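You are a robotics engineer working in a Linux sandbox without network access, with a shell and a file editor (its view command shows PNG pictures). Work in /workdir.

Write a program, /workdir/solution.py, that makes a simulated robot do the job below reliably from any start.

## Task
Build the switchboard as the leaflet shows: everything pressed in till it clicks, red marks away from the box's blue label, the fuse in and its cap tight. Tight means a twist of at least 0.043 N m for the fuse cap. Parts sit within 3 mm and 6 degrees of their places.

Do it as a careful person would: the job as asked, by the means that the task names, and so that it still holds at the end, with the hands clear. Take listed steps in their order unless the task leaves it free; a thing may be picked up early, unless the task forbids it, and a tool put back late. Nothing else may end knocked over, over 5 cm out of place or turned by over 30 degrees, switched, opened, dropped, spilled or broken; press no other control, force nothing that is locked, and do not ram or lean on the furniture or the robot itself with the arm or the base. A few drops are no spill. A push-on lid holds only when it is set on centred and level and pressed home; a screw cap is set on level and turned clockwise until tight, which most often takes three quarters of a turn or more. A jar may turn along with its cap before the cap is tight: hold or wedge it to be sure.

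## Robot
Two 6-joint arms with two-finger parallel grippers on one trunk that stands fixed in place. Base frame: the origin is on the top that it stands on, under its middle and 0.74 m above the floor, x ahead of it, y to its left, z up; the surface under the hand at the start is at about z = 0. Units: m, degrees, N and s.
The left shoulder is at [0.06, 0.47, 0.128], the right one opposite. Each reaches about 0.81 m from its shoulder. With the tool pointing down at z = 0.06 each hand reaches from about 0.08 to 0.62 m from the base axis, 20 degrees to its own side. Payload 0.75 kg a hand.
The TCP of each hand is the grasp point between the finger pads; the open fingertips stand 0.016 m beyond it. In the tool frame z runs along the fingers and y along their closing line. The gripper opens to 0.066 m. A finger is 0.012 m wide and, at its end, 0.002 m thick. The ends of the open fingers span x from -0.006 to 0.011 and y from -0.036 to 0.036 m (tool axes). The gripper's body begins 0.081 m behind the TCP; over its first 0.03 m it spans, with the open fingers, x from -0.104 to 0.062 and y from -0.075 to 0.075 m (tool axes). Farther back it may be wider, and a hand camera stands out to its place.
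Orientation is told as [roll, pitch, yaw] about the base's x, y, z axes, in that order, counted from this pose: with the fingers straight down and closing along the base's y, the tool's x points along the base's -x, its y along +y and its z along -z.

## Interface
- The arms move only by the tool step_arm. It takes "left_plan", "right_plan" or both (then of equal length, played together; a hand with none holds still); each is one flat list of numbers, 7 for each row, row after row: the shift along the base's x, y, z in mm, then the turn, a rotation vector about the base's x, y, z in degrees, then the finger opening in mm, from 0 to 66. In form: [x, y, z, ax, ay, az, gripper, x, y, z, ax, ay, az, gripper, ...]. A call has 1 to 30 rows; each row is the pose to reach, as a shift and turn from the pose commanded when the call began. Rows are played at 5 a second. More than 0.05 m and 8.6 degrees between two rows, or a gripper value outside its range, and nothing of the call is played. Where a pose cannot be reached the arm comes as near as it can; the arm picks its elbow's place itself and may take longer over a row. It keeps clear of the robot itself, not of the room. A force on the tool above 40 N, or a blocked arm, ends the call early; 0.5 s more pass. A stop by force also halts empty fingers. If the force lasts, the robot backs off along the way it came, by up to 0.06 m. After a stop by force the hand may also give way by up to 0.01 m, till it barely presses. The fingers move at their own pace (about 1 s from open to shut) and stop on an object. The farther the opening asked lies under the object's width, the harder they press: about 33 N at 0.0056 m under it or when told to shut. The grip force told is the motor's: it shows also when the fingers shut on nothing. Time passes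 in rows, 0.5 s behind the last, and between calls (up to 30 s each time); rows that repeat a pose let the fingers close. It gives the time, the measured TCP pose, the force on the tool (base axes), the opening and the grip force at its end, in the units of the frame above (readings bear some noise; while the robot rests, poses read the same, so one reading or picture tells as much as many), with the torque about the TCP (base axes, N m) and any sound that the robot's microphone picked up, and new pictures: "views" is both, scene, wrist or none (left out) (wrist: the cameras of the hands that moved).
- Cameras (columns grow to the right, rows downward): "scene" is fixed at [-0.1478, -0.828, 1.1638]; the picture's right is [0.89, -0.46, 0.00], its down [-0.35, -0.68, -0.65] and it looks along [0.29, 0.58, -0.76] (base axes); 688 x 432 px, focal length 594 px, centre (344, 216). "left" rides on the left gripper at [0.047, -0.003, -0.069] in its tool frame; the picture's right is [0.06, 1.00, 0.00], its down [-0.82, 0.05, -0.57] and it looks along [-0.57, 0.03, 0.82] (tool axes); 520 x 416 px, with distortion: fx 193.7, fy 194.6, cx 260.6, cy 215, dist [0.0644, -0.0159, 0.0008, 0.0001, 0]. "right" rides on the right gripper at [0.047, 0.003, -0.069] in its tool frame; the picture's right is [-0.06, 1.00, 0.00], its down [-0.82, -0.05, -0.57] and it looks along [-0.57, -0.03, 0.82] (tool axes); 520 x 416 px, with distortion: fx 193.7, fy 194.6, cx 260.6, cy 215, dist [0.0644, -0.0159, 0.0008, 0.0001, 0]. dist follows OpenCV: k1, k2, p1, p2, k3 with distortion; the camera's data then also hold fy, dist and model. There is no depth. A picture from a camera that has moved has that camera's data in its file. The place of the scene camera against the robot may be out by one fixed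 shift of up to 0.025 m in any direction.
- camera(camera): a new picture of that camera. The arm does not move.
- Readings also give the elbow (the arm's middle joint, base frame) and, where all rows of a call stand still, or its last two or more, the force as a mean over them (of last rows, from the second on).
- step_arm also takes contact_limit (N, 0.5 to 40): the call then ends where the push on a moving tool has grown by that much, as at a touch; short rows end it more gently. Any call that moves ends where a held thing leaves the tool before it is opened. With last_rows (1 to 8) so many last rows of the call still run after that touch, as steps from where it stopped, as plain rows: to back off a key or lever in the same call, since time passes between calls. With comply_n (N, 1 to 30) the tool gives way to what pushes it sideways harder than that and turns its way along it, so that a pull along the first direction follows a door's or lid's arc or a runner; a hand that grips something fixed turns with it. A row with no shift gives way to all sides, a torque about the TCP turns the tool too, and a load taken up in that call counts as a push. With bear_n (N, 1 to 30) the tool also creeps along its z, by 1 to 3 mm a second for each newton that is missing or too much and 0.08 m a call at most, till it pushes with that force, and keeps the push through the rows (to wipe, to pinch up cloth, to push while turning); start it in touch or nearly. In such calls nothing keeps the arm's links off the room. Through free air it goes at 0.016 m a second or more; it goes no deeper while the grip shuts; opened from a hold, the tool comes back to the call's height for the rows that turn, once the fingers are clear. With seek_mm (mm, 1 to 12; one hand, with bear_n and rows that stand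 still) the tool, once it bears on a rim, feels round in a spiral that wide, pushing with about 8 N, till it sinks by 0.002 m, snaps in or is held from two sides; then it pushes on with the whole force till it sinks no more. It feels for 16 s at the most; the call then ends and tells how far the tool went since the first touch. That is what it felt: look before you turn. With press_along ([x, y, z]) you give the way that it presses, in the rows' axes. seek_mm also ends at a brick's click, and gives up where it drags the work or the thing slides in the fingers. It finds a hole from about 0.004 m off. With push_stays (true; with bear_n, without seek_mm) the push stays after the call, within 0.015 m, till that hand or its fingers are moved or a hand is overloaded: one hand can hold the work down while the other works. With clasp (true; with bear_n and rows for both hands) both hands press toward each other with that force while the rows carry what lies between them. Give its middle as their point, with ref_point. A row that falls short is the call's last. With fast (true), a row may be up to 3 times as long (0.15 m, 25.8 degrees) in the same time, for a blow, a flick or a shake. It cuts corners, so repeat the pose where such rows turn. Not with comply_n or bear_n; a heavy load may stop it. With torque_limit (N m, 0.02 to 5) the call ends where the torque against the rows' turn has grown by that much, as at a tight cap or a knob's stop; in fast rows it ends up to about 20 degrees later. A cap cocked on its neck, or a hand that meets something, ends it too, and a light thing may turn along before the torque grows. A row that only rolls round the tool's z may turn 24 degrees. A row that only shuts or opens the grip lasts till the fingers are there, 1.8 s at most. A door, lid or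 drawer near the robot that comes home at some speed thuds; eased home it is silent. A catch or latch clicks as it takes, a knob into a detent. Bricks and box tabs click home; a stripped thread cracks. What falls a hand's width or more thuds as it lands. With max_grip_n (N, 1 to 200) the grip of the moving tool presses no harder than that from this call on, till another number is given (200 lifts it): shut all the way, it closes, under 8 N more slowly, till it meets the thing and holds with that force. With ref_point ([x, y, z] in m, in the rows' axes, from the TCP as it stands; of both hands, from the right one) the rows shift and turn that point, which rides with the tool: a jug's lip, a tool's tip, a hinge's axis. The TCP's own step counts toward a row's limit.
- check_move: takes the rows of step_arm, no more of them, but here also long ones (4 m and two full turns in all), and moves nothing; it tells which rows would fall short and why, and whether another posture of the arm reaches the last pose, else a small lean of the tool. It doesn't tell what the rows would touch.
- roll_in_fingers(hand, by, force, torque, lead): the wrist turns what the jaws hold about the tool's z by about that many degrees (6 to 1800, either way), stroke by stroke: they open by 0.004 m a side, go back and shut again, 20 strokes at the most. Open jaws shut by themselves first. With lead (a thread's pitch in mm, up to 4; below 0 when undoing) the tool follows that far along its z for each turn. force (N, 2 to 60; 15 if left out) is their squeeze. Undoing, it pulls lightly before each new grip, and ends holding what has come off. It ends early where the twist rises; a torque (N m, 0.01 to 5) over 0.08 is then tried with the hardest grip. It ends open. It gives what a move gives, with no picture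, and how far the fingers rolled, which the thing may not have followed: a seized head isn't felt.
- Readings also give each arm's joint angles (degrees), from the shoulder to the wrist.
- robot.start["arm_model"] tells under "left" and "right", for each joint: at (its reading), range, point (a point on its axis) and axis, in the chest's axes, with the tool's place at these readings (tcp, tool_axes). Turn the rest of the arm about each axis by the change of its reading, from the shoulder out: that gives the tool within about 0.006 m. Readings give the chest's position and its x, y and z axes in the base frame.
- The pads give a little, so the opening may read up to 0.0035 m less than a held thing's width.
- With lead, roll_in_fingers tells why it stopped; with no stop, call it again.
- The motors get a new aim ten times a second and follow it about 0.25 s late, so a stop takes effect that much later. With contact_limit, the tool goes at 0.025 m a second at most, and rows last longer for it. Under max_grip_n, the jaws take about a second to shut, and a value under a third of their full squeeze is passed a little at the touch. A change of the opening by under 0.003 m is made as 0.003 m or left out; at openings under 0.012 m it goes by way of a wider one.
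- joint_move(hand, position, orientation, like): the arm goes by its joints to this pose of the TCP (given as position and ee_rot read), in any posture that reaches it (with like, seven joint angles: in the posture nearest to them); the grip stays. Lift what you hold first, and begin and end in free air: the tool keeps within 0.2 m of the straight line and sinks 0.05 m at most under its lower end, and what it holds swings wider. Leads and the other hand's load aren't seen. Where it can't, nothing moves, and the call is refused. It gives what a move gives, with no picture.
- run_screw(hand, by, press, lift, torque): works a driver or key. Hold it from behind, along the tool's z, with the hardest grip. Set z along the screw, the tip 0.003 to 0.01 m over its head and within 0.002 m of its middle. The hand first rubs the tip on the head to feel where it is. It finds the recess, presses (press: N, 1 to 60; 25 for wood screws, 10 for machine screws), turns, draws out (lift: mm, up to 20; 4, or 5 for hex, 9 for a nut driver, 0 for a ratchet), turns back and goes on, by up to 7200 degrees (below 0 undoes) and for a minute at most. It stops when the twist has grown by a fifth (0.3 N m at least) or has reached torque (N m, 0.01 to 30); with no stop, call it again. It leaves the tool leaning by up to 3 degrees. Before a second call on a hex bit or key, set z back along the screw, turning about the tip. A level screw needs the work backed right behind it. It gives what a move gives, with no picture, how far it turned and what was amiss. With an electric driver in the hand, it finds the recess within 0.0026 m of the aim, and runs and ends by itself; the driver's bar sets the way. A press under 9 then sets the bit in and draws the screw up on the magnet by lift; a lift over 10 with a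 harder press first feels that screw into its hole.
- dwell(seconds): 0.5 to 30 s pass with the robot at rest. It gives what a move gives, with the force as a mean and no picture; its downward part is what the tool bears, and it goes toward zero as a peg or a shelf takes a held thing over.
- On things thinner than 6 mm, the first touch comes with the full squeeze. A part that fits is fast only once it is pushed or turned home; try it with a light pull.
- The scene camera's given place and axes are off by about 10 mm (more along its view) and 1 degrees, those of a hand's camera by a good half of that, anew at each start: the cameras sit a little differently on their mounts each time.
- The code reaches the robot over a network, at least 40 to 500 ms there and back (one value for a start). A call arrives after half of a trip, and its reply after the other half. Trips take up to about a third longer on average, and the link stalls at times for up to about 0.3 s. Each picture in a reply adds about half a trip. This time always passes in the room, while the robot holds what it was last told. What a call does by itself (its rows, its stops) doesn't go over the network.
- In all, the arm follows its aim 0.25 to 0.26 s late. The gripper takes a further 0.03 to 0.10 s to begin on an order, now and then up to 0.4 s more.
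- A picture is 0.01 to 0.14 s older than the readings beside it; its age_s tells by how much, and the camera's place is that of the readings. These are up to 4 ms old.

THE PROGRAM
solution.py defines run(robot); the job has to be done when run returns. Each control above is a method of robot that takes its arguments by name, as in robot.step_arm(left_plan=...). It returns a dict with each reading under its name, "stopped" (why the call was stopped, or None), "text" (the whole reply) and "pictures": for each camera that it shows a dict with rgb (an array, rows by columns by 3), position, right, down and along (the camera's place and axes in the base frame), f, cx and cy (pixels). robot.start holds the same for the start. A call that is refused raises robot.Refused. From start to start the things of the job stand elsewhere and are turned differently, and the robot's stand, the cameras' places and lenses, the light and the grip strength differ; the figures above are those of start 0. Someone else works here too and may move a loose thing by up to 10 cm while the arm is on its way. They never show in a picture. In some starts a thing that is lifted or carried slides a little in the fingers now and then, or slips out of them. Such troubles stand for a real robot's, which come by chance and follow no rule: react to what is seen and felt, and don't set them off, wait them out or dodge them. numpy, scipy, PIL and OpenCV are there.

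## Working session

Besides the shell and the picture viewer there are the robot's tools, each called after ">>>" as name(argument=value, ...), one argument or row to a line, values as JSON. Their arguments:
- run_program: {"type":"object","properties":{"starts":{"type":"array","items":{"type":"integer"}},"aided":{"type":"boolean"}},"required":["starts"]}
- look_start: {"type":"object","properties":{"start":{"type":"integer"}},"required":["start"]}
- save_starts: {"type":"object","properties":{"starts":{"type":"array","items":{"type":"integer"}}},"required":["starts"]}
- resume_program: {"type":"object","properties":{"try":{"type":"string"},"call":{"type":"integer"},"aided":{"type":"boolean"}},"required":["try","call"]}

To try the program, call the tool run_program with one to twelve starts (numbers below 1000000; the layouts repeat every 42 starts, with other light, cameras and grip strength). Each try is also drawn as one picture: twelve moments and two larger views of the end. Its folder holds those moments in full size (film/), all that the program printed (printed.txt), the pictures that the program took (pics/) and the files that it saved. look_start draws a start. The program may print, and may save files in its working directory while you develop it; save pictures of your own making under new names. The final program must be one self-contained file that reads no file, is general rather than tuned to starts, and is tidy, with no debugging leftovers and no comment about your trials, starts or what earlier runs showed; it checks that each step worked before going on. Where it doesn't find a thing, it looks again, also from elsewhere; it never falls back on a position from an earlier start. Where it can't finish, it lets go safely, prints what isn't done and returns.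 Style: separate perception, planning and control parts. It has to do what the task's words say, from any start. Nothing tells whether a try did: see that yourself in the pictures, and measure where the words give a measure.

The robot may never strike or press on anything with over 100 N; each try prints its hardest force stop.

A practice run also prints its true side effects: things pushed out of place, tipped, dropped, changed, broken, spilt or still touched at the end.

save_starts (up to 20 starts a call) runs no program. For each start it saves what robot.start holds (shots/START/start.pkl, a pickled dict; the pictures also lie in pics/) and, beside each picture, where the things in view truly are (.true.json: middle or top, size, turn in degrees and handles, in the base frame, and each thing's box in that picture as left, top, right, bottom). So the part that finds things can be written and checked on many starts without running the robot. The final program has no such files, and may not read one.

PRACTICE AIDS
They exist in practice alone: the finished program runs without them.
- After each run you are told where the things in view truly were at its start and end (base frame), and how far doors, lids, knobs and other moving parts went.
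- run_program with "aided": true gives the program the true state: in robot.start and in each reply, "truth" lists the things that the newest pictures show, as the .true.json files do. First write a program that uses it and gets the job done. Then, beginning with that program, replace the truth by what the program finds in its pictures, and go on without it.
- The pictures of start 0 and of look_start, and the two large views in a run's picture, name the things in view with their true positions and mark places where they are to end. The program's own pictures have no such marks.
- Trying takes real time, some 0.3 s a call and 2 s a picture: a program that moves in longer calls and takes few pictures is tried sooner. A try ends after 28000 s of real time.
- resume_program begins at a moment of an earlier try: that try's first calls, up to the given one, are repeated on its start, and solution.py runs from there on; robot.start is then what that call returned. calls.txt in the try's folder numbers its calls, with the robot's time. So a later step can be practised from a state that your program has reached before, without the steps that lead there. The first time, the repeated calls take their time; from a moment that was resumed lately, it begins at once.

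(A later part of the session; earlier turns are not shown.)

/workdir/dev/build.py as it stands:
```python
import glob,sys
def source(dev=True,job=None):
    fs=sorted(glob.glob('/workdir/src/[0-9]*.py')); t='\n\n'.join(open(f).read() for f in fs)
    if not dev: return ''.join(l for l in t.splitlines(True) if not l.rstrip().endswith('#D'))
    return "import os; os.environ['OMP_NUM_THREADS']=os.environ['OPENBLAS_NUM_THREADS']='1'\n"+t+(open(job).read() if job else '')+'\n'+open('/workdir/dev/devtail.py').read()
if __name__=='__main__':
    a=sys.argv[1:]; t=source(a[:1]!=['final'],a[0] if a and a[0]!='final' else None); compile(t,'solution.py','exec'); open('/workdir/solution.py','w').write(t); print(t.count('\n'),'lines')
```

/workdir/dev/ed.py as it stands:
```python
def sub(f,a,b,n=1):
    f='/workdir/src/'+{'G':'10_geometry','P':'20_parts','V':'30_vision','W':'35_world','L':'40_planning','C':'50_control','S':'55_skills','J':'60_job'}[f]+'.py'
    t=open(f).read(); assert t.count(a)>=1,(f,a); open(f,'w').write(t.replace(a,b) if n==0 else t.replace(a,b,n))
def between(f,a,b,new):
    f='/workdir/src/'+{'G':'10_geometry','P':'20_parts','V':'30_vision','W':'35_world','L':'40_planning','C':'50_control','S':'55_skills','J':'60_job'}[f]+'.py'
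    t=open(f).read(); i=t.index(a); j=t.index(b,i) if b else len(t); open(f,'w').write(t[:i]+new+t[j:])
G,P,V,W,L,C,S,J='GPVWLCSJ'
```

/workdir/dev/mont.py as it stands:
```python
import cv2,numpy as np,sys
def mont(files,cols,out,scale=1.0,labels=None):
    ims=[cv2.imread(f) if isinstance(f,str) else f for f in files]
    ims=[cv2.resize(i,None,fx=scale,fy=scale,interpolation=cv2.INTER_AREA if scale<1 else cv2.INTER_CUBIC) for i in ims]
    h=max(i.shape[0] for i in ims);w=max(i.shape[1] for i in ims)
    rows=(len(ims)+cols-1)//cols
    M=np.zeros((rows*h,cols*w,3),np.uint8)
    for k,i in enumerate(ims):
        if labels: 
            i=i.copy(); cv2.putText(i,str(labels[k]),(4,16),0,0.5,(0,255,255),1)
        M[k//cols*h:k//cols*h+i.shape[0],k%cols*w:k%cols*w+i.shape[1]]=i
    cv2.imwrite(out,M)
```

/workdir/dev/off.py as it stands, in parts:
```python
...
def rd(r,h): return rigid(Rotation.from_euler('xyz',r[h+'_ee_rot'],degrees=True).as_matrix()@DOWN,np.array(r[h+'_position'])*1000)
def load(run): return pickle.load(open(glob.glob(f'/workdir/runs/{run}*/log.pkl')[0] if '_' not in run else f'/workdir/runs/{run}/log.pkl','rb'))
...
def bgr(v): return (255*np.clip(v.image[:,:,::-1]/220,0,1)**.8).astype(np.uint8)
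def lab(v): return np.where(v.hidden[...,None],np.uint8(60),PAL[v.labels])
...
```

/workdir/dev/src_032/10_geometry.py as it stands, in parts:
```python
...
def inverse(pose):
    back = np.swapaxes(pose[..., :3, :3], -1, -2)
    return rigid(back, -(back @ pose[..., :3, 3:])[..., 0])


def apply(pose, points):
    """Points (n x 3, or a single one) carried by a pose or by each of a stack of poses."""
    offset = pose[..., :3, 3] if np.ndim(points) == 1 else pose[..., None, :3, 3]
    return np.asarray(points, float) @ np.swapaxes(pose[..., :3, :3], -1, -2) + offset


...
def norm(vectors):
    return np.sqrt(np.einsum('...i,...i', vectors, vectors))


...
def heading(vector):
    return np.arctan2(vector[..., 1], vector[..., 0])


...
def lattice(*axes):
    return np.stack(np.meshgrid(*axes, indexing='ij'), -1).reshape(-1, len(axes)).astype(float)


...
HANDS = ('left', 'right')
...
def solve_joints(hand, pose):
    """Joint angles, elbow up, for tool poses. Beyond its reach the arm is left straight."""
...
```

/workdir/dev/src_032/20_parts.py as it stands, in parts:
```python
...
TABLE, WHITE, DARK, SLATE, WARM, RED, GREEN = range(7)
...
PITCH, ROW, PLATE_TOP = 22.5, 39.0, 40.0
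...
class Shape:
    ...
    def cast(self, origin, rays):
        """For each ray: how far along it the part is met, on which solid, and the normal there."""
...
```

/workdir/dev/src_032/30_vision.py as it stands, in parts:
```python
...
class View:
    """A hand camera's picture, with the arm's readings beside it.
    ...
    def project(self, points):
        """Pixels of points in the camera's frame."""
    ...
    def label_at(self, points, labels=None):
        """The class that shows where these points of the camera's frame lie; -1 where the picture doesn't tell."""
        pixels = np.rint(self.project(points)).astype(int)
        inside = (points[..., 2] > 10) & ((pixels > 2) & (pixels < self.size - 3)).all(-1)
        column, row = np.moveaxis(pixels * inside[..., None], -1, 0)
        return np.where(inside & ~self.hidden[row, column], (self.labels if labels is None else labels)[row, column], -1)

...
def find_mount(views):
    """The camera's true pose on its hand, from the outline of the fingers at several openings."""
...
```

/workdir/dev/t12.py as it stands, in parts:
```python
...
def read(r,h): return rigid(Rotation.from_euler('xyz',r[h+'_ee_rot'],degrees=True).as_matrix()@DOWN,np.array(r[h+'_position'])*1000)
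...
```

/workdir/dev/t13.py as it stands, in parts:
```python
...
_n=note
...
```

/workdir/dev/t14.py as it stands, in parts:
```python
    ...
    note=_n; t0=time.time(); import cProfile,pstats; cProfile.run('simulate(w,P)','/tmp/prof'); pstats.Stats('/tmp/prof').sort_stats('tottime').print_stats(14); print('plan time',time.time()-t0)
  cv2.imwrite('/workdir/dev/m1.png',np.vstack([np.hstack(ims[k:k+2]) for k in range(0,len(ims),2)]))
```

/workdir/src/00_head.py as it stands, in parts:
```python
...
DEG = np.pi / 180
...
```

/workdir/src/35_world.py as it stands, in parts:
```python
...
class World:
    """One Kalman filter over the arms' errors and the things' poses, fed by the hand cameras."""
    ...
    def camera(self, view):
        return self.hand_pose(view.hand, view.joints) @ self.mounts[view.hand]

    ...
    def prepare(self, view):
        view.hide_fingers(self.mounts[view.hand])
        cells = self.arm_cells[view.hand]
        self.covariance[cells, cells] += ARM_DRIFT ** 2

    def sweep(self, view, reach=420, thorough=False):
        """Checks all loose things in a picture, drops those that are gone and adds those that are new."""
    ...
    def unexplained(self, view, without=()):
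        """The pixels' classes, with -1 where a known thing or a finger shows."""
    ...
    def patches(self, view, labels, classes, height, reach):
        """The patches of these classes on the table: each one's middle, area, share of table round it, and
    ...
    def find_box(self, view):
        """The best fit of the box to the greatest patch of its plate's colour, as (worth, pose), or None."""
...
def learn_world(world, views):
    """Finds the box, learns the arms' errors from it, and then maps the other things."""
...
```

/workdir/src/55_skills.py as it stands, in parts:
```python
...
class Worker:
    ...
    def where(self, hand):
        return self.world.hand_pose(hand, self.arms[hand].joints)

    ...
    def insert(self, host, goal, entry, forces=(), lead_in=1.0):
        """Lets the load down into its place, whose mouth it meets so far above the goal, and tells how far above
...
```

```bash
cd /workdir; cat dev/t13.py dev/ld.py dev/t28.py; head -30 runs/033_start122/notes.txt | cut -c1-200; sed -n 1,60p runs/033_start98/notes.txt | grep -v "take\|bear\|grip\|held" | cut -c1-170 | head -36
```

```text
exec(open('/workdir/dev/off.py').read())
VERBOSE=len(sys.argv)==2
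_n=note
if not VERBOSE: note=lambda *a:0
LAY=pickle.load(open('/workdir/dev/layouts.pkl','rb'))
for run in sys.argv[1:]:
    L=load(run); V=[]; casts={h:[] for h in HANDS}
    for n,k,r in L[1:]:
        for h in r.get('pictures') or {}:
            if h!='scene' and len(V)<32:
                p=dict(r['pictures'][h]); p['rgb']=cv2.imdecode(p['rgb'],1); v=View(p,h,solve_joints(h,rd(r,h)),r[h+'_opening']*1000,casts[h]); casts[h]=(casts[h]+[v.cast])[:18]; V.append(v)
    w=World(); t0=time.time()
    for h in HANDS: w.mounts[h]=find_mount([v for v in V[:6] if v.hand==h])[0]
    S=V[6:]; ok=learn_world(w,S); t1=time.time()
    for k,v in enumerate(S): note('view',k); w.sweep(v)
    print(run,ok,'t',round(t1-t0,1),round(time.time()-t1,1),'n',len(w.things)); o=[]
    T=[(NAME[t['name']],np.array(t['centre'])*1000,t) for t in LAY[int(run.split('start')[1])%42] if t['name'] in NAME]
    for t in w.things:
        c=apply(t.pose,t.shape.middle); k,cc,tt=min(T,key=lambda u:norm(u[1]-c)+5*(u[0]=='fuse'))
        dy=(heading(t.pose[:,1])/DEG-90-tt['yaw']+180/t.shape.turns)%(360/t.shape.turns)-180/t.shape.turns
        o.append(f"{t.kind[:6]}{'' if k==t.kind else '!='+k} {norm((c-cc)[:2]):.0f}mm {dy:.0f}d q{t.best_fit:.2f} k{min(t.kind_margin,999):.0f}")
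    print('   ','; '.join(o))
"""load(cp): a checkpoint with the present sources."""
import os; os.environ['OMP_NUM_THREADS']=os.environ['OPENBLAS_NUM_THREADS']='1'
import build
exec(build.source())
def note(*a): print(*[f'{x:.2f}' if isinstance(x,(float,np.floating)) else x for x in a])
def load(cp): return restore(f'/workdir/runs/{cp}.pkl',None)
from replay import *
import sys
ims=[]
for run,cp,until in (('032_start88','9',431),('032_start101','7',495)):
    def fn(job,G):
        try: list(job.steps())[-int(cp)][1]()
        except G['Trouble'] as e: print(e)
    job,G=replay(run,cp,until,fn)
    v=G['LAST']; np=G['np']; w=job.world; f=job.worker.load
    ims.append(draw(G,w,v,4)[400:1150,650:1450])
    P=job.planner; tool=G['inverse'](f.pose); print(G['mm'](f.pose), G['apply'](tool,G['TIP']), tool[:3,:3])
    for k,r in enumerate(f.shape.rests):
        pose=G['shift']((300,200,0))@r@tool
        print(k, 'lean',np.degrees(np.arccos(-pose[2,2])), 'level',pose[2,1], 'low',(G['apply'](pose,G['OUTLINE'])[:,2]-G['ROOM_NEEDED']).min())
cv2.imwrite('m1.png',np.hstack(ims))
[6 p3] left mount [-2.46 -3.57  6.23 -0.02  0.25  0.37] 0.93
[13 p6] right mount [ 6.89  4.16 -0.41  0.94 -0.08  0.59] 0.94
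[68 p32]   fix_box [0.72, 0.7, 0.72, 0.83]
[68 p32]   fix_box [0.95, 0.95, 0.95]
[68 p32]   fix_box [0.92, 0.92, 0.92]
[68 p32]   fix_box [0.84, 0.83, 0.84]
[68 p32] TROUBLE the box was not found
[74 p35] left mount [-2.62 -3.75  6.34 -0.14  0.35  0.41] 0.92
[81 p38] right mount [ 6.92  4.04 -0.35  0.83 -0.09  0.55] 0.83
[136 p64]   fix_box [0.7, 0.83, 0.83]
[136 p64]   fix_box [0.83, 0.8, 0.86]
[136 p64]   fix_box [0.96, 0.97, 0.97]
[136 p64]   fix_box [0.92, 0.92, 0.92]
[136 p64]   fix_box [0.92, 0.92, 0.92]
[136 p64]   fix_box [0.97, 0.97, 0.96]
[136 p64] TROUBLE the box was not found
[142 p67] left mount [-2.6  -3.69  6.24 -0.11  0.33  0.4 ] 0.94
[149 p70] right mount [ 7.04  4.19 -0.37  0.95 -0.18  0.52] 0.89
[204 p96]   fix_box [0.66, 0.83, 0.7]
[204 p96]   fix_box [0.83, 0.8, 0.85]
[204 p96]   fix_box [0.91, 0.91, 0.91]
[204 p96]   fix_box [0.96, 0.96, 0.96]
[204 p96]   fix_box [0.92, 0.91, 0.93]
[204 p96]   fix_box [0.96, 0.97, 0.96]
[204 p96] TROUBLE the box was not found
[210 p99] left mount [-2.54 -3.71  6.35 -0.11  0.29  0.4 ] 0.92
[217 p102] right mount [ 6.95  4.15 -0.43  0.9  -0.12  0.52] 0.89
[272 p128]   fix_box [0.7, 0.82, 0.81]
[272 p128]   fix_box [0.84, 0.81, 0.86]
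[272 p128]   fix_box [0.97, 0.97, 0.97]
[6 p3] left mount [-1.1   2.27 14.35  0.77  0.14 -0.63] 0.96
[13 p6] right mount [ 1.72 -1.69 -5.32 -0.58 -0.13 -0.03] 0.98
[68 p32]   fix_box [0.99, 0.99, 0.99, 0.9]
[68 p32]   fix_box [0.91, 0.91, 0.91]
[68 p32]   fix_box [0.94, 0.59, 0.94]
[68 p32]   fix_box [0.86, 0.86, 0.86]
[68 p32]   fix_box [0.88, 0.88, 0.88]
[68 p32]   fix_box [0.64, 0.69, 0.65]
[68 p32]   fix_box [0.98, 0.97, 0.98]
[68 p32]   fix_box [0.9, 0.9, 0.87]
[68 p32]   fix_box [0.74, 0.73, 0.72]
[68 p32]   fix_box [0.99, 0.99, 0.99]
[68 p32]   fix_box [0.67, 0.91, 0.91]
[68 p32]   fix_box [0.99, 0.99, 0.99]
[68 p32]   fix_box [0.89, 0.78, 0.89]
[68 p32]   adopt? frame True [ 319. -294.    5.] score 0.99 in 0.99 around 0.94 shown 1.00 0
[68 p32]   adopt? fuse holder True [126.  -9.  11.] score 1.00 in 0.84 around 1.00 shown 1.00 0
[68 p32]   adopt? block True [ 192. -248.    7.] score 0.79 in 0.90 around 0.95 shown 1.00 0
[68 p32]   adopt? fuse cap True [ 297. -459.    9.] score 0.89 in 0.92 around 1.00 shown 1.00 0
[68 p32]   adopt? socket True [ 449. -150.   15.] score 0.99 in 0.94 around 1.00 shown 1.00 0
[68 p32]   adopt? knob True [467. -78.   8.] score 0.90 in 0.70 around 1.00 shown 1.00 0
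[68 p32]   adopt? fuse holder True [141. 120.  11.] score 1.00 in 0.90 around 0.98 shown 1.00 0
[68 p32]   adopt? fuse holder True [229. 125.  10.] score 0.93 in 0.91 around 0.98 shown 1.00 0
[68 p32]   adopt? socket True [379. 121.  15.] score 0.79 in 0.93 around 0.98 shown 1.00 0
[68 p32]   adopt? fuse holder True [468. 104.  11.] score 0.85 in 0.82 around 1.00 shown 1.00 0
[68 p32]   adopt? fuse holder True [282. 225.  11.] score 0.77 in 0.88 around 0.91 shown 1.00 0
[68 p32]   adopt? fuse holder True [139. 190.  11.] score 0.81 in 0.80 around 0.99 shown 1.00 0
[68 p32]   adopt? frame True [402. 268.   6.] score 0.90 in 0.96 around 0.99 shown 0.98 0
[68 p32] CHECKPOINT 14 call 68
[68 p32]   plan switch 20.63 [('l', 0, 2, 0.0), ('l', 19, 2, 0.0), ('l', 19, 32, 0.5), ('l', 20, 52, 1.5), ('l', 20, 7, 0.0), ('l', 1, 7, 0.6)] 34 6
[77 p35]   plan switch 14.63 [('l', 28, 1, 0.0), ('l', 28, 32, 0.5), ('l', 29, 52, 1.5), ('l', 29, 7, 0.0), ('l', 1, 7, 0.6)] 26 5
[82 p36]   set down [ 0.55  1.66 -1.16  0.13 -0.1  -0.12]
[84 p37]   plan switch 14.62 [('l', 0, 32, 0.5), ('l', 20, 52, 1.5), ('l', 20, 7, 0.0), ('l', 1, 7, 0.6)] 15 4
[92 p40]   plan switch 8.20 [('l', 29, 52, 1.6), ('l', 29, 7, 0.0), ('l', 1, 7, 0.6)] 14 3
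[97 p41]   set down [-0.12 -1.05 -1.36 -0.31 -0.06  0.48]
[99 p42]   plan switch 6.58 [('l', 0, 6, 0.0), ('l', 1, 7, 0.6)] 2 2
```

View /workdir/runs/033_start124/film.png

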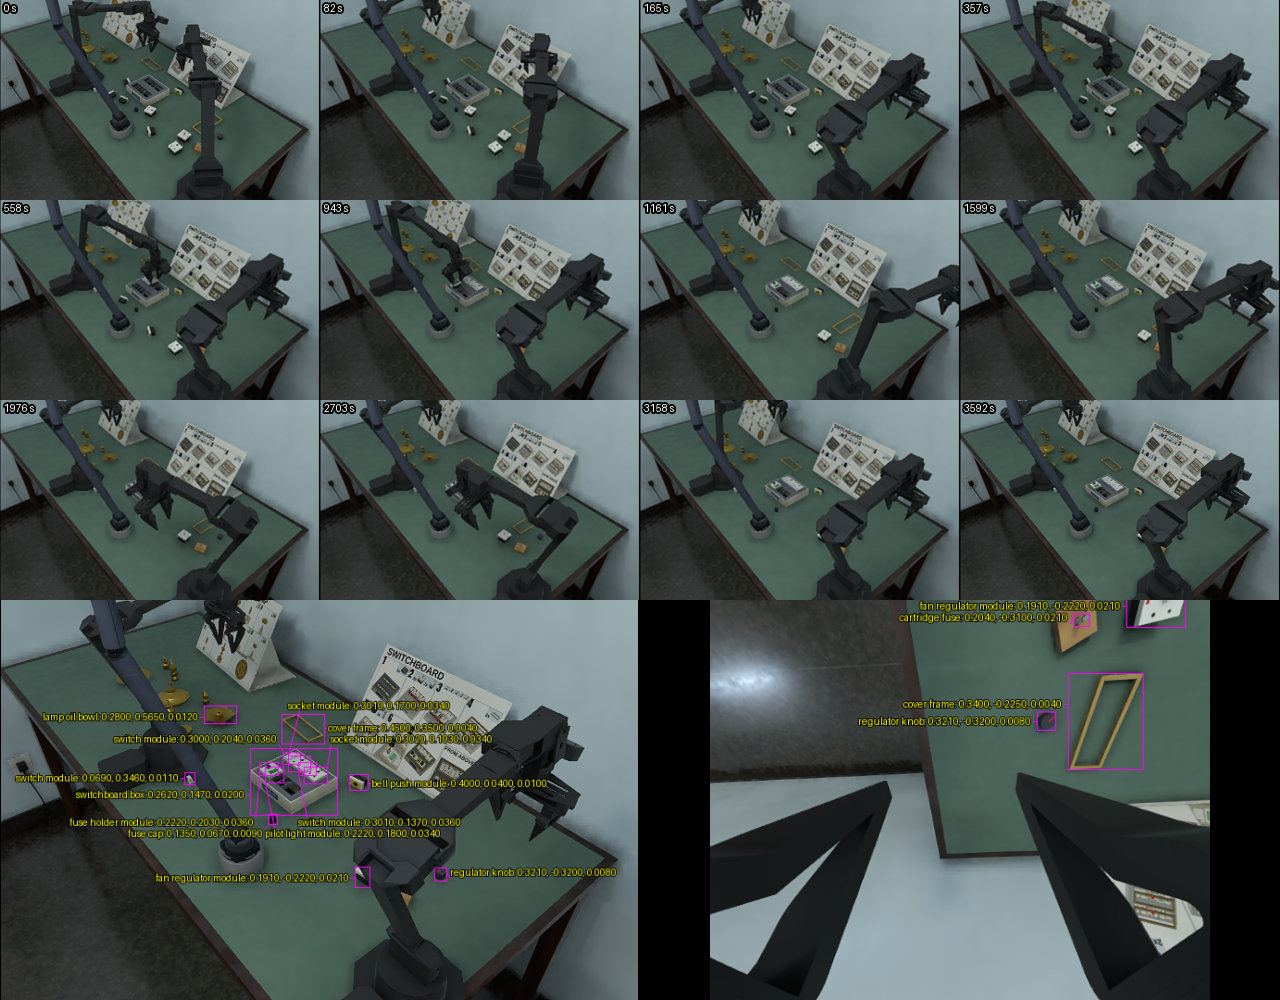

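```bash
cd /workdir; cat dev/off.py; cat > dev/t29.py <<'E'
exec(open('/workdir/dev/off.py').read())
run=sys.argv[1]
L=load(run); V=[]; casts={h:[] for h in HANDS}
for n,k,r in L[1:]:
    for h in r.get('pictures') or {}:
        if h!='scene' and len(V)<32:
            p=dict(r['pictures'][h]); p['rgb']=cv2.imdecode(p['rgb'],1); v=View(p,h,solve_joints(h,rd(r,h)),r[h+'_opening']*1000,casts[h]); casts[h]=(casts[h]+[v.cast])[:18]; V.append(v)
w=World()
for h in HANDS: w.mounts[h]=find_mount([v for v in V[:6] if v.hand==h])[0]
S=V[6:]
for v in S: w.prepare(v)
for k,v in enumerate(S):
    g=w.find_box(v)
    labels = np.where(v.hidden, -1, v.labels)
    P=[(p[0].round().tolist(),int(p[1])) for p in w.patches(v, labels, (SLATE,), PLATE_TOP, 600) if p[1]>2000]
    print(k,v.hand,v.cast.round(2), P, g and (int(g[0]),g[1][:2,3].round(),round(heading(g[1][:,0])/DEG)))
pal=np.array([(60,120,60),(255,255,255),(0,0,0),(200,120,120),(0,180,255),(0,0,255),(0,255,0)],np.uint8)
ks=[int(a) for a in sys.argv[2:]]
if ks: cv2.imwrite('/workdir/dev/m1.png',np.vstack([np.hstack([np.clip(S[k].image[:,:,::-1]*1.2,0,255).astype(np.uint8) for k in ks]),np.hstack([pal[S[k].labels] for k in ks])]))
E
PYTHONPATH=dev python dev/t29.py 033_start122
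```

```text
import os; os.environ['OMP_NUM_THREADS']=os.environ['OPENBLAS_NUM_THREADS']='1'
import glob,pickle,sys,time
exec('\n\n'.join(open(f).read() for f in sorted(glob.glob('/workdir/src/[0-9]*.py'))))
from mont import mont
np.set_printoptions(suppress=True,linewidth=200,precision=2)
def note(*a): print(*[f'{x:.2f}' if isinstance(x,(float,np.floating)) else x for x in a])
def rd(r,h): return rigid(Rotation.from_euler('xyz',r[h+'_ee_rot'],degrees=True).as_matrix()@DOWN,np.array(r[h+'_position'])*1000)
def load(run): return pickle.load(open(glob.glob(f'/workdir/runs/{run}*/log.pkl')[0] if '_' not in run else f'/workdir/runs/{run}/log.pkl','rb'))
def mkview(r,h):
    p=dict(r['pictures'][h]); p['rgb']=cv2.imdecode(p['rgb'],1); v=View(p,h,solve_joints(h,rd(r,h)),r[h+'_opening']*1000); v.truth=r.get('truth'); return v
def views(L): return [mkview(r,h) for n,k,r in L[1:] for h in r.get('pictures') or {} if h!='scene']
PAL=np.array([(90,120,90),(255,255,255),(0,0,0),(220,140,90),(0,190,240),(0,0,255),(0,255,0)],np.uint8)
def bgr(v): return (255*np.clip(v.image[:,:,::-1]/220,0,1)**.8).astype(np.uint8)
def lab(v): return np.where(v.hidden[...,None],np.uint8(60),PAL[v.labels])
VERBOSE=False
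NAME={'switchboard box':'box','cartridge fuse':'fuse','switch module':'switch','socket module':'socket','fuse holder module':'fuse holder','pilot light module':'pilot light','bell push module':'bell push','fan regulator module':'regulator','regulator knob':'knob','fuse cap':'fuse cap','cover frame':'frame','fuse block':'block'}
def alltruth(L):
    T={}
    for n,k,r in L:
        for t in r.get('truth',[]):
            if t['name'] in NAME: T[(NAME[t['name']],tuple(t['centre']))]=t
    return [(k[0],np.array(k[1])*1000,t) for k,t in T.items()]
def overlay(w,v,scale=2,things=None):
    img=cv2.resize(bgr(v),None,fx=scale,fy=scale,interpolation=cv2.INTER_CUBIC)
    for t in things or w.things:
        if t.parent in HANDS and t.parent!=v.hand: continue
        M=w.in_camera(v,t); i,_=visible_edges(v,t.shape,M,w.scene(v,[t]),w.camera(v)[2,:3])
        for p in v.project(apply(M,t.shape.points[i])): cv2.circle(img,tuple(int(x) for x in ((p+.5)*scale-.5)*8),6,(0,255,255),-1,cv2.LINE_AA,3)
    return imgTraceback (most recent call last):
  File "/workdir/dev/t29.py", line 1, in <module>
    exec(open('/workdir/dev/off.py').read())
    ~~~~^^^^^^^^^^^^^^^^^^^^^^^^^^^^^^^^^^^^
  File "<string>", line 3, in <module>
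  File "<string>", line 9, in <module>
ModuleNotFoundError: No module named 'cv2'
```

```bash
cd /workdir; echo $PYTHONPATH; python dev/t29.py 033_start122
```

```text
0 right [0.74 1.   0.94] [] None
1 right [0.74 1.   0.95] [([210.0, -650.0, 40.0], 9371), ([440.0, -1.0, 40.0], 10229)] (15836, array([424.,  10.]), -111)
2 right [0.73 1.   0.94] [] None
3 right [0.73 1.   0.94] [] None
4 right [0.74 1.   0.94] [([418.0, 2.0, 40.0], 12177)] (22121, array([423.,  -3.]), 68)
5 right [0.73 1.   0.94] [([325.0, -623.0, 40.0], 3707), ([715.0, -353.0, 40.0], 2126)] None
6 right [0.73 1.   0.94] [([313.0, -813.0, 40.0], 9164)] (5682, array([ 264., -818.]), -179)
7 right [0.73 1.   0.94] [([390.0, -850.0, 40.0], 5902)] (4482, array([ 443., -797.]), -2)
8 right [0.73 1.   0.94] [([425.0, -653.0, 40.0], 4751)] (4516, array([ 462., -696.]), -2)
9 right [0.74 1.   0.94] [([471.0, -23.0, 40.0], 3820)] None
10 right [0.74 1.   0.94] [([405.0, -70.0, 40.0], 3963)] None
11 right [0.73 1.   0.94] [([421.0, -13.0, 40.0], 12417)] (19762, array([426.,  -8.]), -111)
12 right [0.73 1.   0.94] [([419.0, -3.0, 40.0], 14404)] (22013, array([429.,   3.]), -111)
13 right [0.73 1.   0.94] [([484.0, -31.0, 40.0], 2662), ([737.0, -331.0, 40.0], 5965)] None
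14 right [0.73 1.   0.94] [] None
15 left [0.76 1.   0.95] [] None
16 left [0.76 1.   0.95] [] None
17 left [0.76 1.   0.95] [] None
18 left [0.76 1.   0.95] [] None
19 left [0.76 1.   0.95] [] None
20 left [0.76 1.   0.95] [] None
21 left [0.76 1.   0.95] [] None
22 left [0.76 1.   0.95] [] None
23 left [0.76 1.   0.95] [] None
24 left [0.76 1.   0.95] [] None
25 left [0.76 1.   0.95] [] None
```

```bash
cd /workdir; python dev/t29.py 033_start122 12 21 23 >/dev/null; python - <<'E'
import cv2
a=cv2.imread('/workdir/dev/m1.png'); cv2.imwrite('/workdir/dev/m1.png',cv2.resize(a,None,fx=.85,fy=.85,interpolation=cv2.INTER_AREA))
E
```

```text
(no output)
```

View /workdir/dev/m1.png

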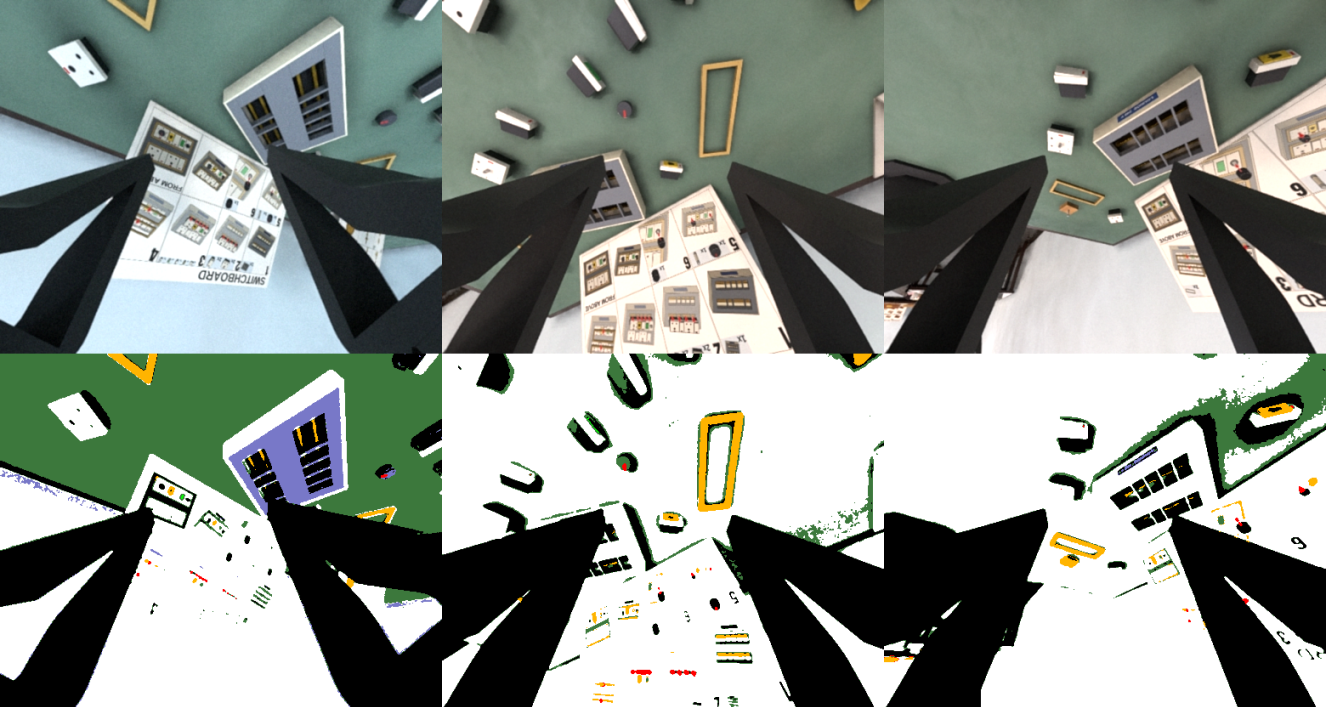

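```bash
cd /workdir; cat > dev/t30.py <<'E'
exec(open('/workdir/dev/off.py').read())
def table_hue(rgb):
    raw=rgb.astype(np.float32)+1
    small = cv2.resize(raw, None, fx=0.25, fy=0.25, interpolation=cv2.INTER_AREA).reshape(-1, 3)
    small = small[small[:,1]>45]
    hues = small / small[:, 1:2]
    green = -np.log(hues[:,0]*hues[:,2])/2
    t = green > np.percentile(green,90)-0.05
    return np.r_[np.median(hues[t],0)[[0,2]], np.median(green[t]), np.median(small[t,1]), t.mean()]
R=[]
for s in range(45):
    st=pickle.load(open(f'/workdir/shots/{s}/start.pkl','rb'))
    for h in HANDS: R.append(np.r_[s,table_hue(st['pictures'][h]['rgb'])])
for d in sorted(glob.glob('/workdir/runs/03[23]_*')):
    L=pickle.load(open(d+'/log.pkl','rb'))
    for h in HANDS:
        H=np.array([table_hue(cv2.imdecode(r['pictures'][h]['rgb'],1)) for n,k,r in L[1:70] if h in (r.get('pictures') or {})])
        print(d[-8:],h,np.median(H,0),'min',H.min(0),'max',H.max(0))
R=np.array(R); print(np.percentile(R[:,1:],[0,5,25,50,75,95,100],axis=0))
print(R[np.argsort(-R[:,1])[:6]])
E
python dev/t30.py
```

```text
start101 left [  0.74   0.94   0.18 106.94   0.55] min [  0.74   0.94   0.17 101.69   0.39] max [  0.75   0.95   0.18 120.25   0.76]
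start101 right [  0.76   0.93   0.18 111.67   0.47] min [  0.75   0.93   0.17 102.56   0.24] max [  0.76   0.93   0.18 119.38   0.64]
start107 left [ 0.73  1.    0.16 87.19  0.65] min [ 0.73  1.    0.15 81.75  0.38] max [ 0.74  1.01  0.16 98.38  0.8 ]
start107 right [ 0.75  0.98  0.15 87.    0.56] min [ 0.74  0.98  0.15 78.    0.32] max [ 0.76  0.99  0.16 93.75  0.73]
_start88 left [ 0.73  0.94  0.19 87.06  0.56] min [ 0.73  0.94  0.17 81.5   0.26] max [ 0.74  0.95  0.19 99.81  0.74]
_start88 right [ 0.73  0.96  0.18 95.75  0.49] min [ 0.73  0.96  0.17 90.31  0.22] max [  0.74   0.96   0.18 104.5    0.65]
_start96 left [ 0.76  0.94  0.17 81.41  0.59] min [ 0.75  0.93  0.16 75.94  0.25] max [ 0.77  0.94  0.18 90.44  0.77]
_start96 right [ 0.78  0.93  0.16 84.56  0.47] min [ 0.77  0.92  0.16 76.44  0.21] max [ 0.78  0.93  0.17 92.88  0.64]
start117 left [ 0.73  0.94  0.19 88.31  0.62] min [ 0.73  0.93  0.18 78.38  0.33] max [  0.74   0.94   0.19 100.62   0.78]
start117 right [ 0.73  0.95  0.18 75.03  0.5 ] min [ 0.73  0.95  0.17 67.69  0.28] max [ 0.74  0.96  0.18 86.56  0.74]
start122 left [ 0.88  0.87  0.13 82.78  0.65] min [ 0.88  0.86  0.13 75.25  0.42] max [ 0.89  0.88  0.14 88.69  0.82]
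start122 right [ 0.73  0.94  0.19 86.16  0.53] min [ 0.73  0.94  0.18 78.    0.28] max [ 0.74  0.95  0.19 95.5   0.74]
start124 left [ 0.8   0.87  0.18 96.31  0.54] min [ 0.79  0.87  0.17 85.75  0.31] max [  0.81   0.88   0.19 104.31   0.72]
start124 right [  0.78   0.87   0.2  104.38   0.5 ] min [ 0.77  0.86  0.19 93.06  0.21] max [  0.79   0.87   0.2  115.88   0.65]
start138 left [ 0.74  0.96  0.17 78.53  0.58] min [ 0.73  0.95  0.17 66.81  0.24] max [ 0.75  0.96  0.18 85.38  0.77]
start138 right [ 0.71  0.97  0.19 68.5   0.5 ] min [ 0.7   0.96  0.18 60.62  0.22] max [ 0.72  0.97  0.19 75.5   0.76]
_start88 left [ 0.73  0.94  0.19 86.88  0.56] min [ 0.73  0.94  0.17 81.5   0.26] max [ 0.74  0.95  0.19 99.88  0.73]
_start88 right [ 0.73  0.96  0.18 95.72  0.49] min [ 0.73  0.96  0.17 90.25  0.22] max [  0.74   0.96   0.18 104.81   0.65]
_start98 left [ 0.74  1.02  0.14 86.94  0.57] min [ 0.73  1.02  0.13 81.62  0.33] max [  0.75   1.03   0.15 101.88   0.84]
_start98 right [ 0.75  0.99  0.15 78.69  0.57] min [ 0.74  0.98  0.14 72.75  0.3 ] max [ 0.76  0.99  0.15 85.69  0.71]
[[  0.7    0.39   0.13  65.06   0.12]
 [  0.71   0.9    0.15  69.55   0.47]
 [  0.74   0.94   0.16  77.14   0.53]
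 [  0.75   0.96   0.17  82.28   0.56]
 [  0.77   0.98   0.18  88.42   0.6 ]
 [  0.79   1.     0.19  94.57   0.63]
 [  1.18   1.02   0.38 104.81   0.67]]
[[32.    1.18  0.39  0.38 68.06  0.12]
 [20.    1.14  0.45  0.33 93.38  0.13]
 [29.    0.82  0.89  0.16 87.62  0.6 ]
 [14.    0.8   0.93  0.15 89.44  0.62]
 [29.    0.79  0.91  0.16 92.    0.43]
 [31.    0.79  0.94  0.15 87.56  0.56]]
```

```bash
cd /workdir; cat > /tmp/e.py <<'E'
from ed import *
between(V,"        small = cv2.resize(raw","        self.image = raw",'''        small = cv2.resize(raw, None, fx=0.25, fy=0.25, interpolation=cv2.INTER_AREA).reshape(-1, 3)
        hues, lit = small / small[:, 1:2], small[:, 1] > 38
        greenness = np.where(lit & (hues[:, 0] < 1) & (hues[:, 2] > 0.7), -np.log(hues[:, 0] * hues[:, 2]) / 2, -1)
        self.cast = np.median(hues[greenness > np.percentile(greenness, 93) - 0.05], 0)
        cast = np.median([self.cast, *casts], 0)
        table = lit & (np.abs(hues - cast).max(1) < 0.05)
        level = np.median(small[table, 1]) if table.mean() > 0.02 else 85
''')
E
python - <<'E'
import sys; sys.path.insert(0,'/workdir/dev'); exec(open('/tmp/e.py').read())
E
cat > dev/e <<'E'
#!/bin/bash
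cd /workdir; python -c "import sys; sys.path.insert(0,'/workdir/dev'); from ed import *; exec(sys.stdin.read())"
E
chmod +x dev/e
python dev/t13.py 033_start122 033_start98 033_start124 | cut -c1-700
cat > dev/t31.py <<'E'
exec(open('/workdir/dev/off.py').read())
run=sys.argv[1]; P=np.array([float(sys.argv[2]),float(sys.argv[3]),15])
L=load(run); V=[]; casts={h:[] for h in HANDS}
for n,k,r in L[1:]:
    for h in r.get('pictures') or {}:
        if h!='scene' and len(V)<32:
            p=dict(r['pictures'][h]); p['rgb']=cv2.imdecode(p['rgb'],1); v=View(p,h,solve_joints(h,rd(r,h)),r[h+'_opening']*1000,casts[h]); casts[h]=(casts[h]+[v.cast])[:18]; V.append(v)
w=World(); _n=note; note=lambda *a:0
for h in HANDS: w.mounts[h]=find_mount([v for v in V[:6] if v.hand==h])[0]
S=V[6:]; learn_world(w,S); ims=[]
for k,v in enumerate(S):
    c=apply(inverse(w.camera(v)),P)
    if v.label_at(c[None])[0]>=0 and norm(c)<520:
        x,y=v.project(c).astype(int); a=np.pad(bgr(v),((50,50),(50,50),(0,0)))[y:y+100,x:x+100]; b=np.pad(lab(v),((50,50),(50,50),(0,0)))[y:y+100,x:x+100]
        ims.append(cv2.resize(np.vstack([a,b]),None,fx=2.5,fy=2.5)); print('view',k,v.hand,round(norm(c)),[(p[0].round().tolist(),int(p[1]),round(p[2],2),p[3]) for p in w.patches(v,w.unexplained(v),(WHITE,),22,420) if norm(p[0]-P)<50])
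        note=lambda *a: _n(*a) if 'adopt' in a[0] and norm(a[3]-P)<50 else 0
    VERBOSE=True; w.sweep(v); note=lambda *a:0
cv2.imwrite(sys.argv[4],np.hstack(ims[:5]))
E
python dev/t31.py 033_start98 85 -350 dev/m1.png; python dev/t31.py 033_start124 69 346 dev/m2.png; python -c "
import cv2,numpy as np
cv2.imwrite('/workdir/dev/m1.png',np.hstack([cv2.imread('/workdir/dev/m1.png'),cv2.imread('/workdir/dev/m2.png')]))"
```

```text
033_start122 True t 12.6 11.7 n 16
    box 1mm 1d q1.00 k999; block 3mm 0d q0.90 k999; fuse!=socket 178mm -8d q0.00 k999; fuse c 3mm -13d q0.99 k999; switch 1mm -2d q0.97 k327; frame 3mm -0d q1.00 k999; regula 1mm 0d q0.99 k544; socket 2mm 1d q1.00 k252; pilot  1mm 1d q0.99 k783; fuse h 2mm 1d q0.98 k0; knob 2mm -1d q1.00 k999; socket 3mm 1d q0.99 k219; switch 3mm 1d q0.82 k19; switch 2mm 1d q0.99 k117; bell p 2mm 1d q0.85 k999; frame 3mm 0d q1.00 k999
033_start98 True t 16.9 8.7 n 15
    box 3mm -0d q1.00 k999; frame 3mm -0d q1.00 k999; fuse h 3mm -0d q1.00 k0; block 3mm -0d q1.00 k999; fuse!=fuse holder 130mm -8d q0.00 k999; fuse c 3mm 2d q1.00 k999; socket 3mm -0d q1.00 k237; knob 2mm -2d q1.00 k999; bell p 3mm -0d q1.00 k273; pilot  3mm -1d q0.93 k161; socket 2mm -1d q1.00 k220; switch 3mm -0d q0.99 k697; switch 2mm -2d q0.81 k1; switch 3mm 0d q0.92 k35; frame 2mm -0d q1.00 k999
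033_start124 True t 15.5 7.4 n 15
    box 3mm 0d q1.00 k999; block!=fuse 3mm -0d q1.00 k999; fuse!=fuse holder 139mm -4d q0.00 k999; knob 3mm -13d q0.99 k999; socket 3mm 0d q1.00 k151; fuse h 3mm -0d q0.92 k19; regula 2mm -1d q0.99 k413; socket 3mm -0d q1.00 k209; frame 3mm 0d q1.00 k999; pilot  3mm 0d q0.95 k144; bell p 4mm 0d q0.83 k807; fuse h!=switch 2mm -0d q0.81 k7; switch 3mm -0d q0.85 k8; fuse c 2mm -8d q1.00 k999; frame 4mm 0d q1.00 k999
view 0 right 412 [([94.0, -354.0, 22.0], 795, np.float64(0.27), np.True_)]
view 1 right 361 [([78.0, -348.0, 22.0], 2548, np.float64(0.52), np.False_)]
  adopt? socket False [  80. -351.   14.] score 0.46 in 0.93 around 0.51 shown 1.00 0
view 2 right 347 [([81.0, -351.0, 22.0], 2476, np.float64(0.64), np.False_)]
  adopt? socket False [  81. -350.   16.] score 0.45 in 0.94 around 0.66 shown 1.00 0
view 15 left 367 [([75.0, 336.0, 22.0], 782, np.float64(0.58), np.False_)]
  adopt? fuse holder False [ 72. 345.  11.] score 0.55 in 0.87 around 0.56 shown 1.00 0
view 16 left 347 [([73.0, 332.0, 22.0], 853, np.float64(0.68), np.False_)]
  adopt? fuse holder False [ 72. 344.  10.] score 0.52 in 0.90 around 0.59 shown 1.00 0
```

View /workdir/dev/m1.png

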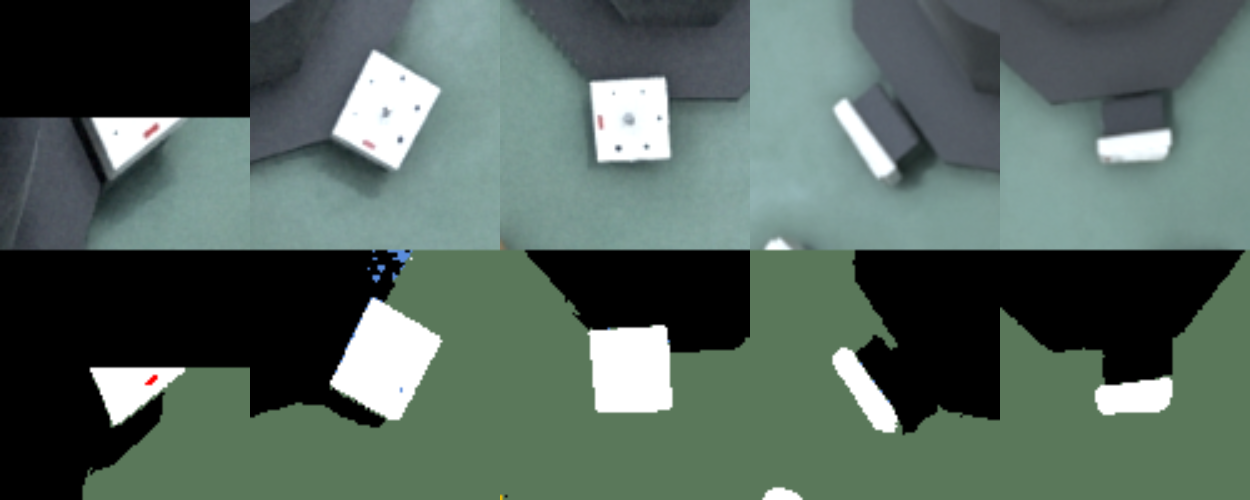

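```bash
cd /workdir; cat > dev/t32.py <<'E'
exec(open('/workdir/dev/off.py').read())
def survey(run):
    global note
    L=load(run); V=[]; casts={h:[] for h in HANDS}
    for n,k,r in L[1:]:
        for h in r.get('pictures') or {}:
            if h!='scene' and len(V)<32:
                p=dict(r['pictures'][h]); p['rgb']=cv2.imdecode(p['rgb'],1); v=View(p,h,solve_joints(h,rd(r,h)),r[h+'_opening']*1000,casts[h]); casts[h]=(casts[h]+[v.cast])[:18]; V.append(v)
    w=World(); _n=note; note=lambda *a:0
    for h in HANDS: w.mounts[h]=find_mount([v for v in V[:6] if v.hand==h])[0]
    S=V[6:]; learn_world(w,S)
    for v in S: w.sweep(v)
    note=_n
    return w,S
def ortho(w,v,c,half,z=0,cell=1.0):
    s=np.arange(half,-half,-cell); g=lattice(s+c[0],s+c[1],[z]).reshape(len(s),len(s),3); q=apply(inverse(w.camera(v)),g); px=v.project(q).astype(np.float32)
    img=cv2.remap((255*np.clip(v.image[:,:,::-1]/160,0,1)**.6).astype(np.uint8),px,None,cv2.INTER_CUBIC); img[v.label_at(q)<0]=(80,0,80); return img
if __name__=='__main__':
    w,S=survey(sys.argv[1]); pickle.dump([(v.image,v.labels,v.hidden,w.camera(v),v.focal,v.centre,v.lens) for v in S],open('/tmp/S.pkl','wb'))
    ims=[]
    for k,c in ((0,(60,-470)),(1,(60,-470)),(2,(60,-470)),(15,(60,470)),(16,(60,470)),(3,(0,0)),(17,(0,0)),(2,(0,0))):
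        im=ortho(w,S[k],c,160); print(k,w.camera(S[k])[:3,3])
        for r in (50,75,100): cv2.circle(im,(160,160),r,(0,255,255),1)
        ims.append(im)
    cv2.imwrite('/workdir/dev/m1.png',np.vstack([np.hstack(ims[:4]),np.hstack(ims[4:])]))
E
python dev/t32.py 033_start98
```

```text
0 [ 220.71 -538.1   356.17]
1 [ 198.69 -362.39  357.76]
2 [  38.1  -291.15  353.84]
15 [211.06 364.89 333.47]
16 [ 41.35 287.79 335.2 ]
3 [  75.91 -218.91  342.29]
17 [ 80.3  209.51 323.07]
2 [  38.1  -291.15  353.84]
```

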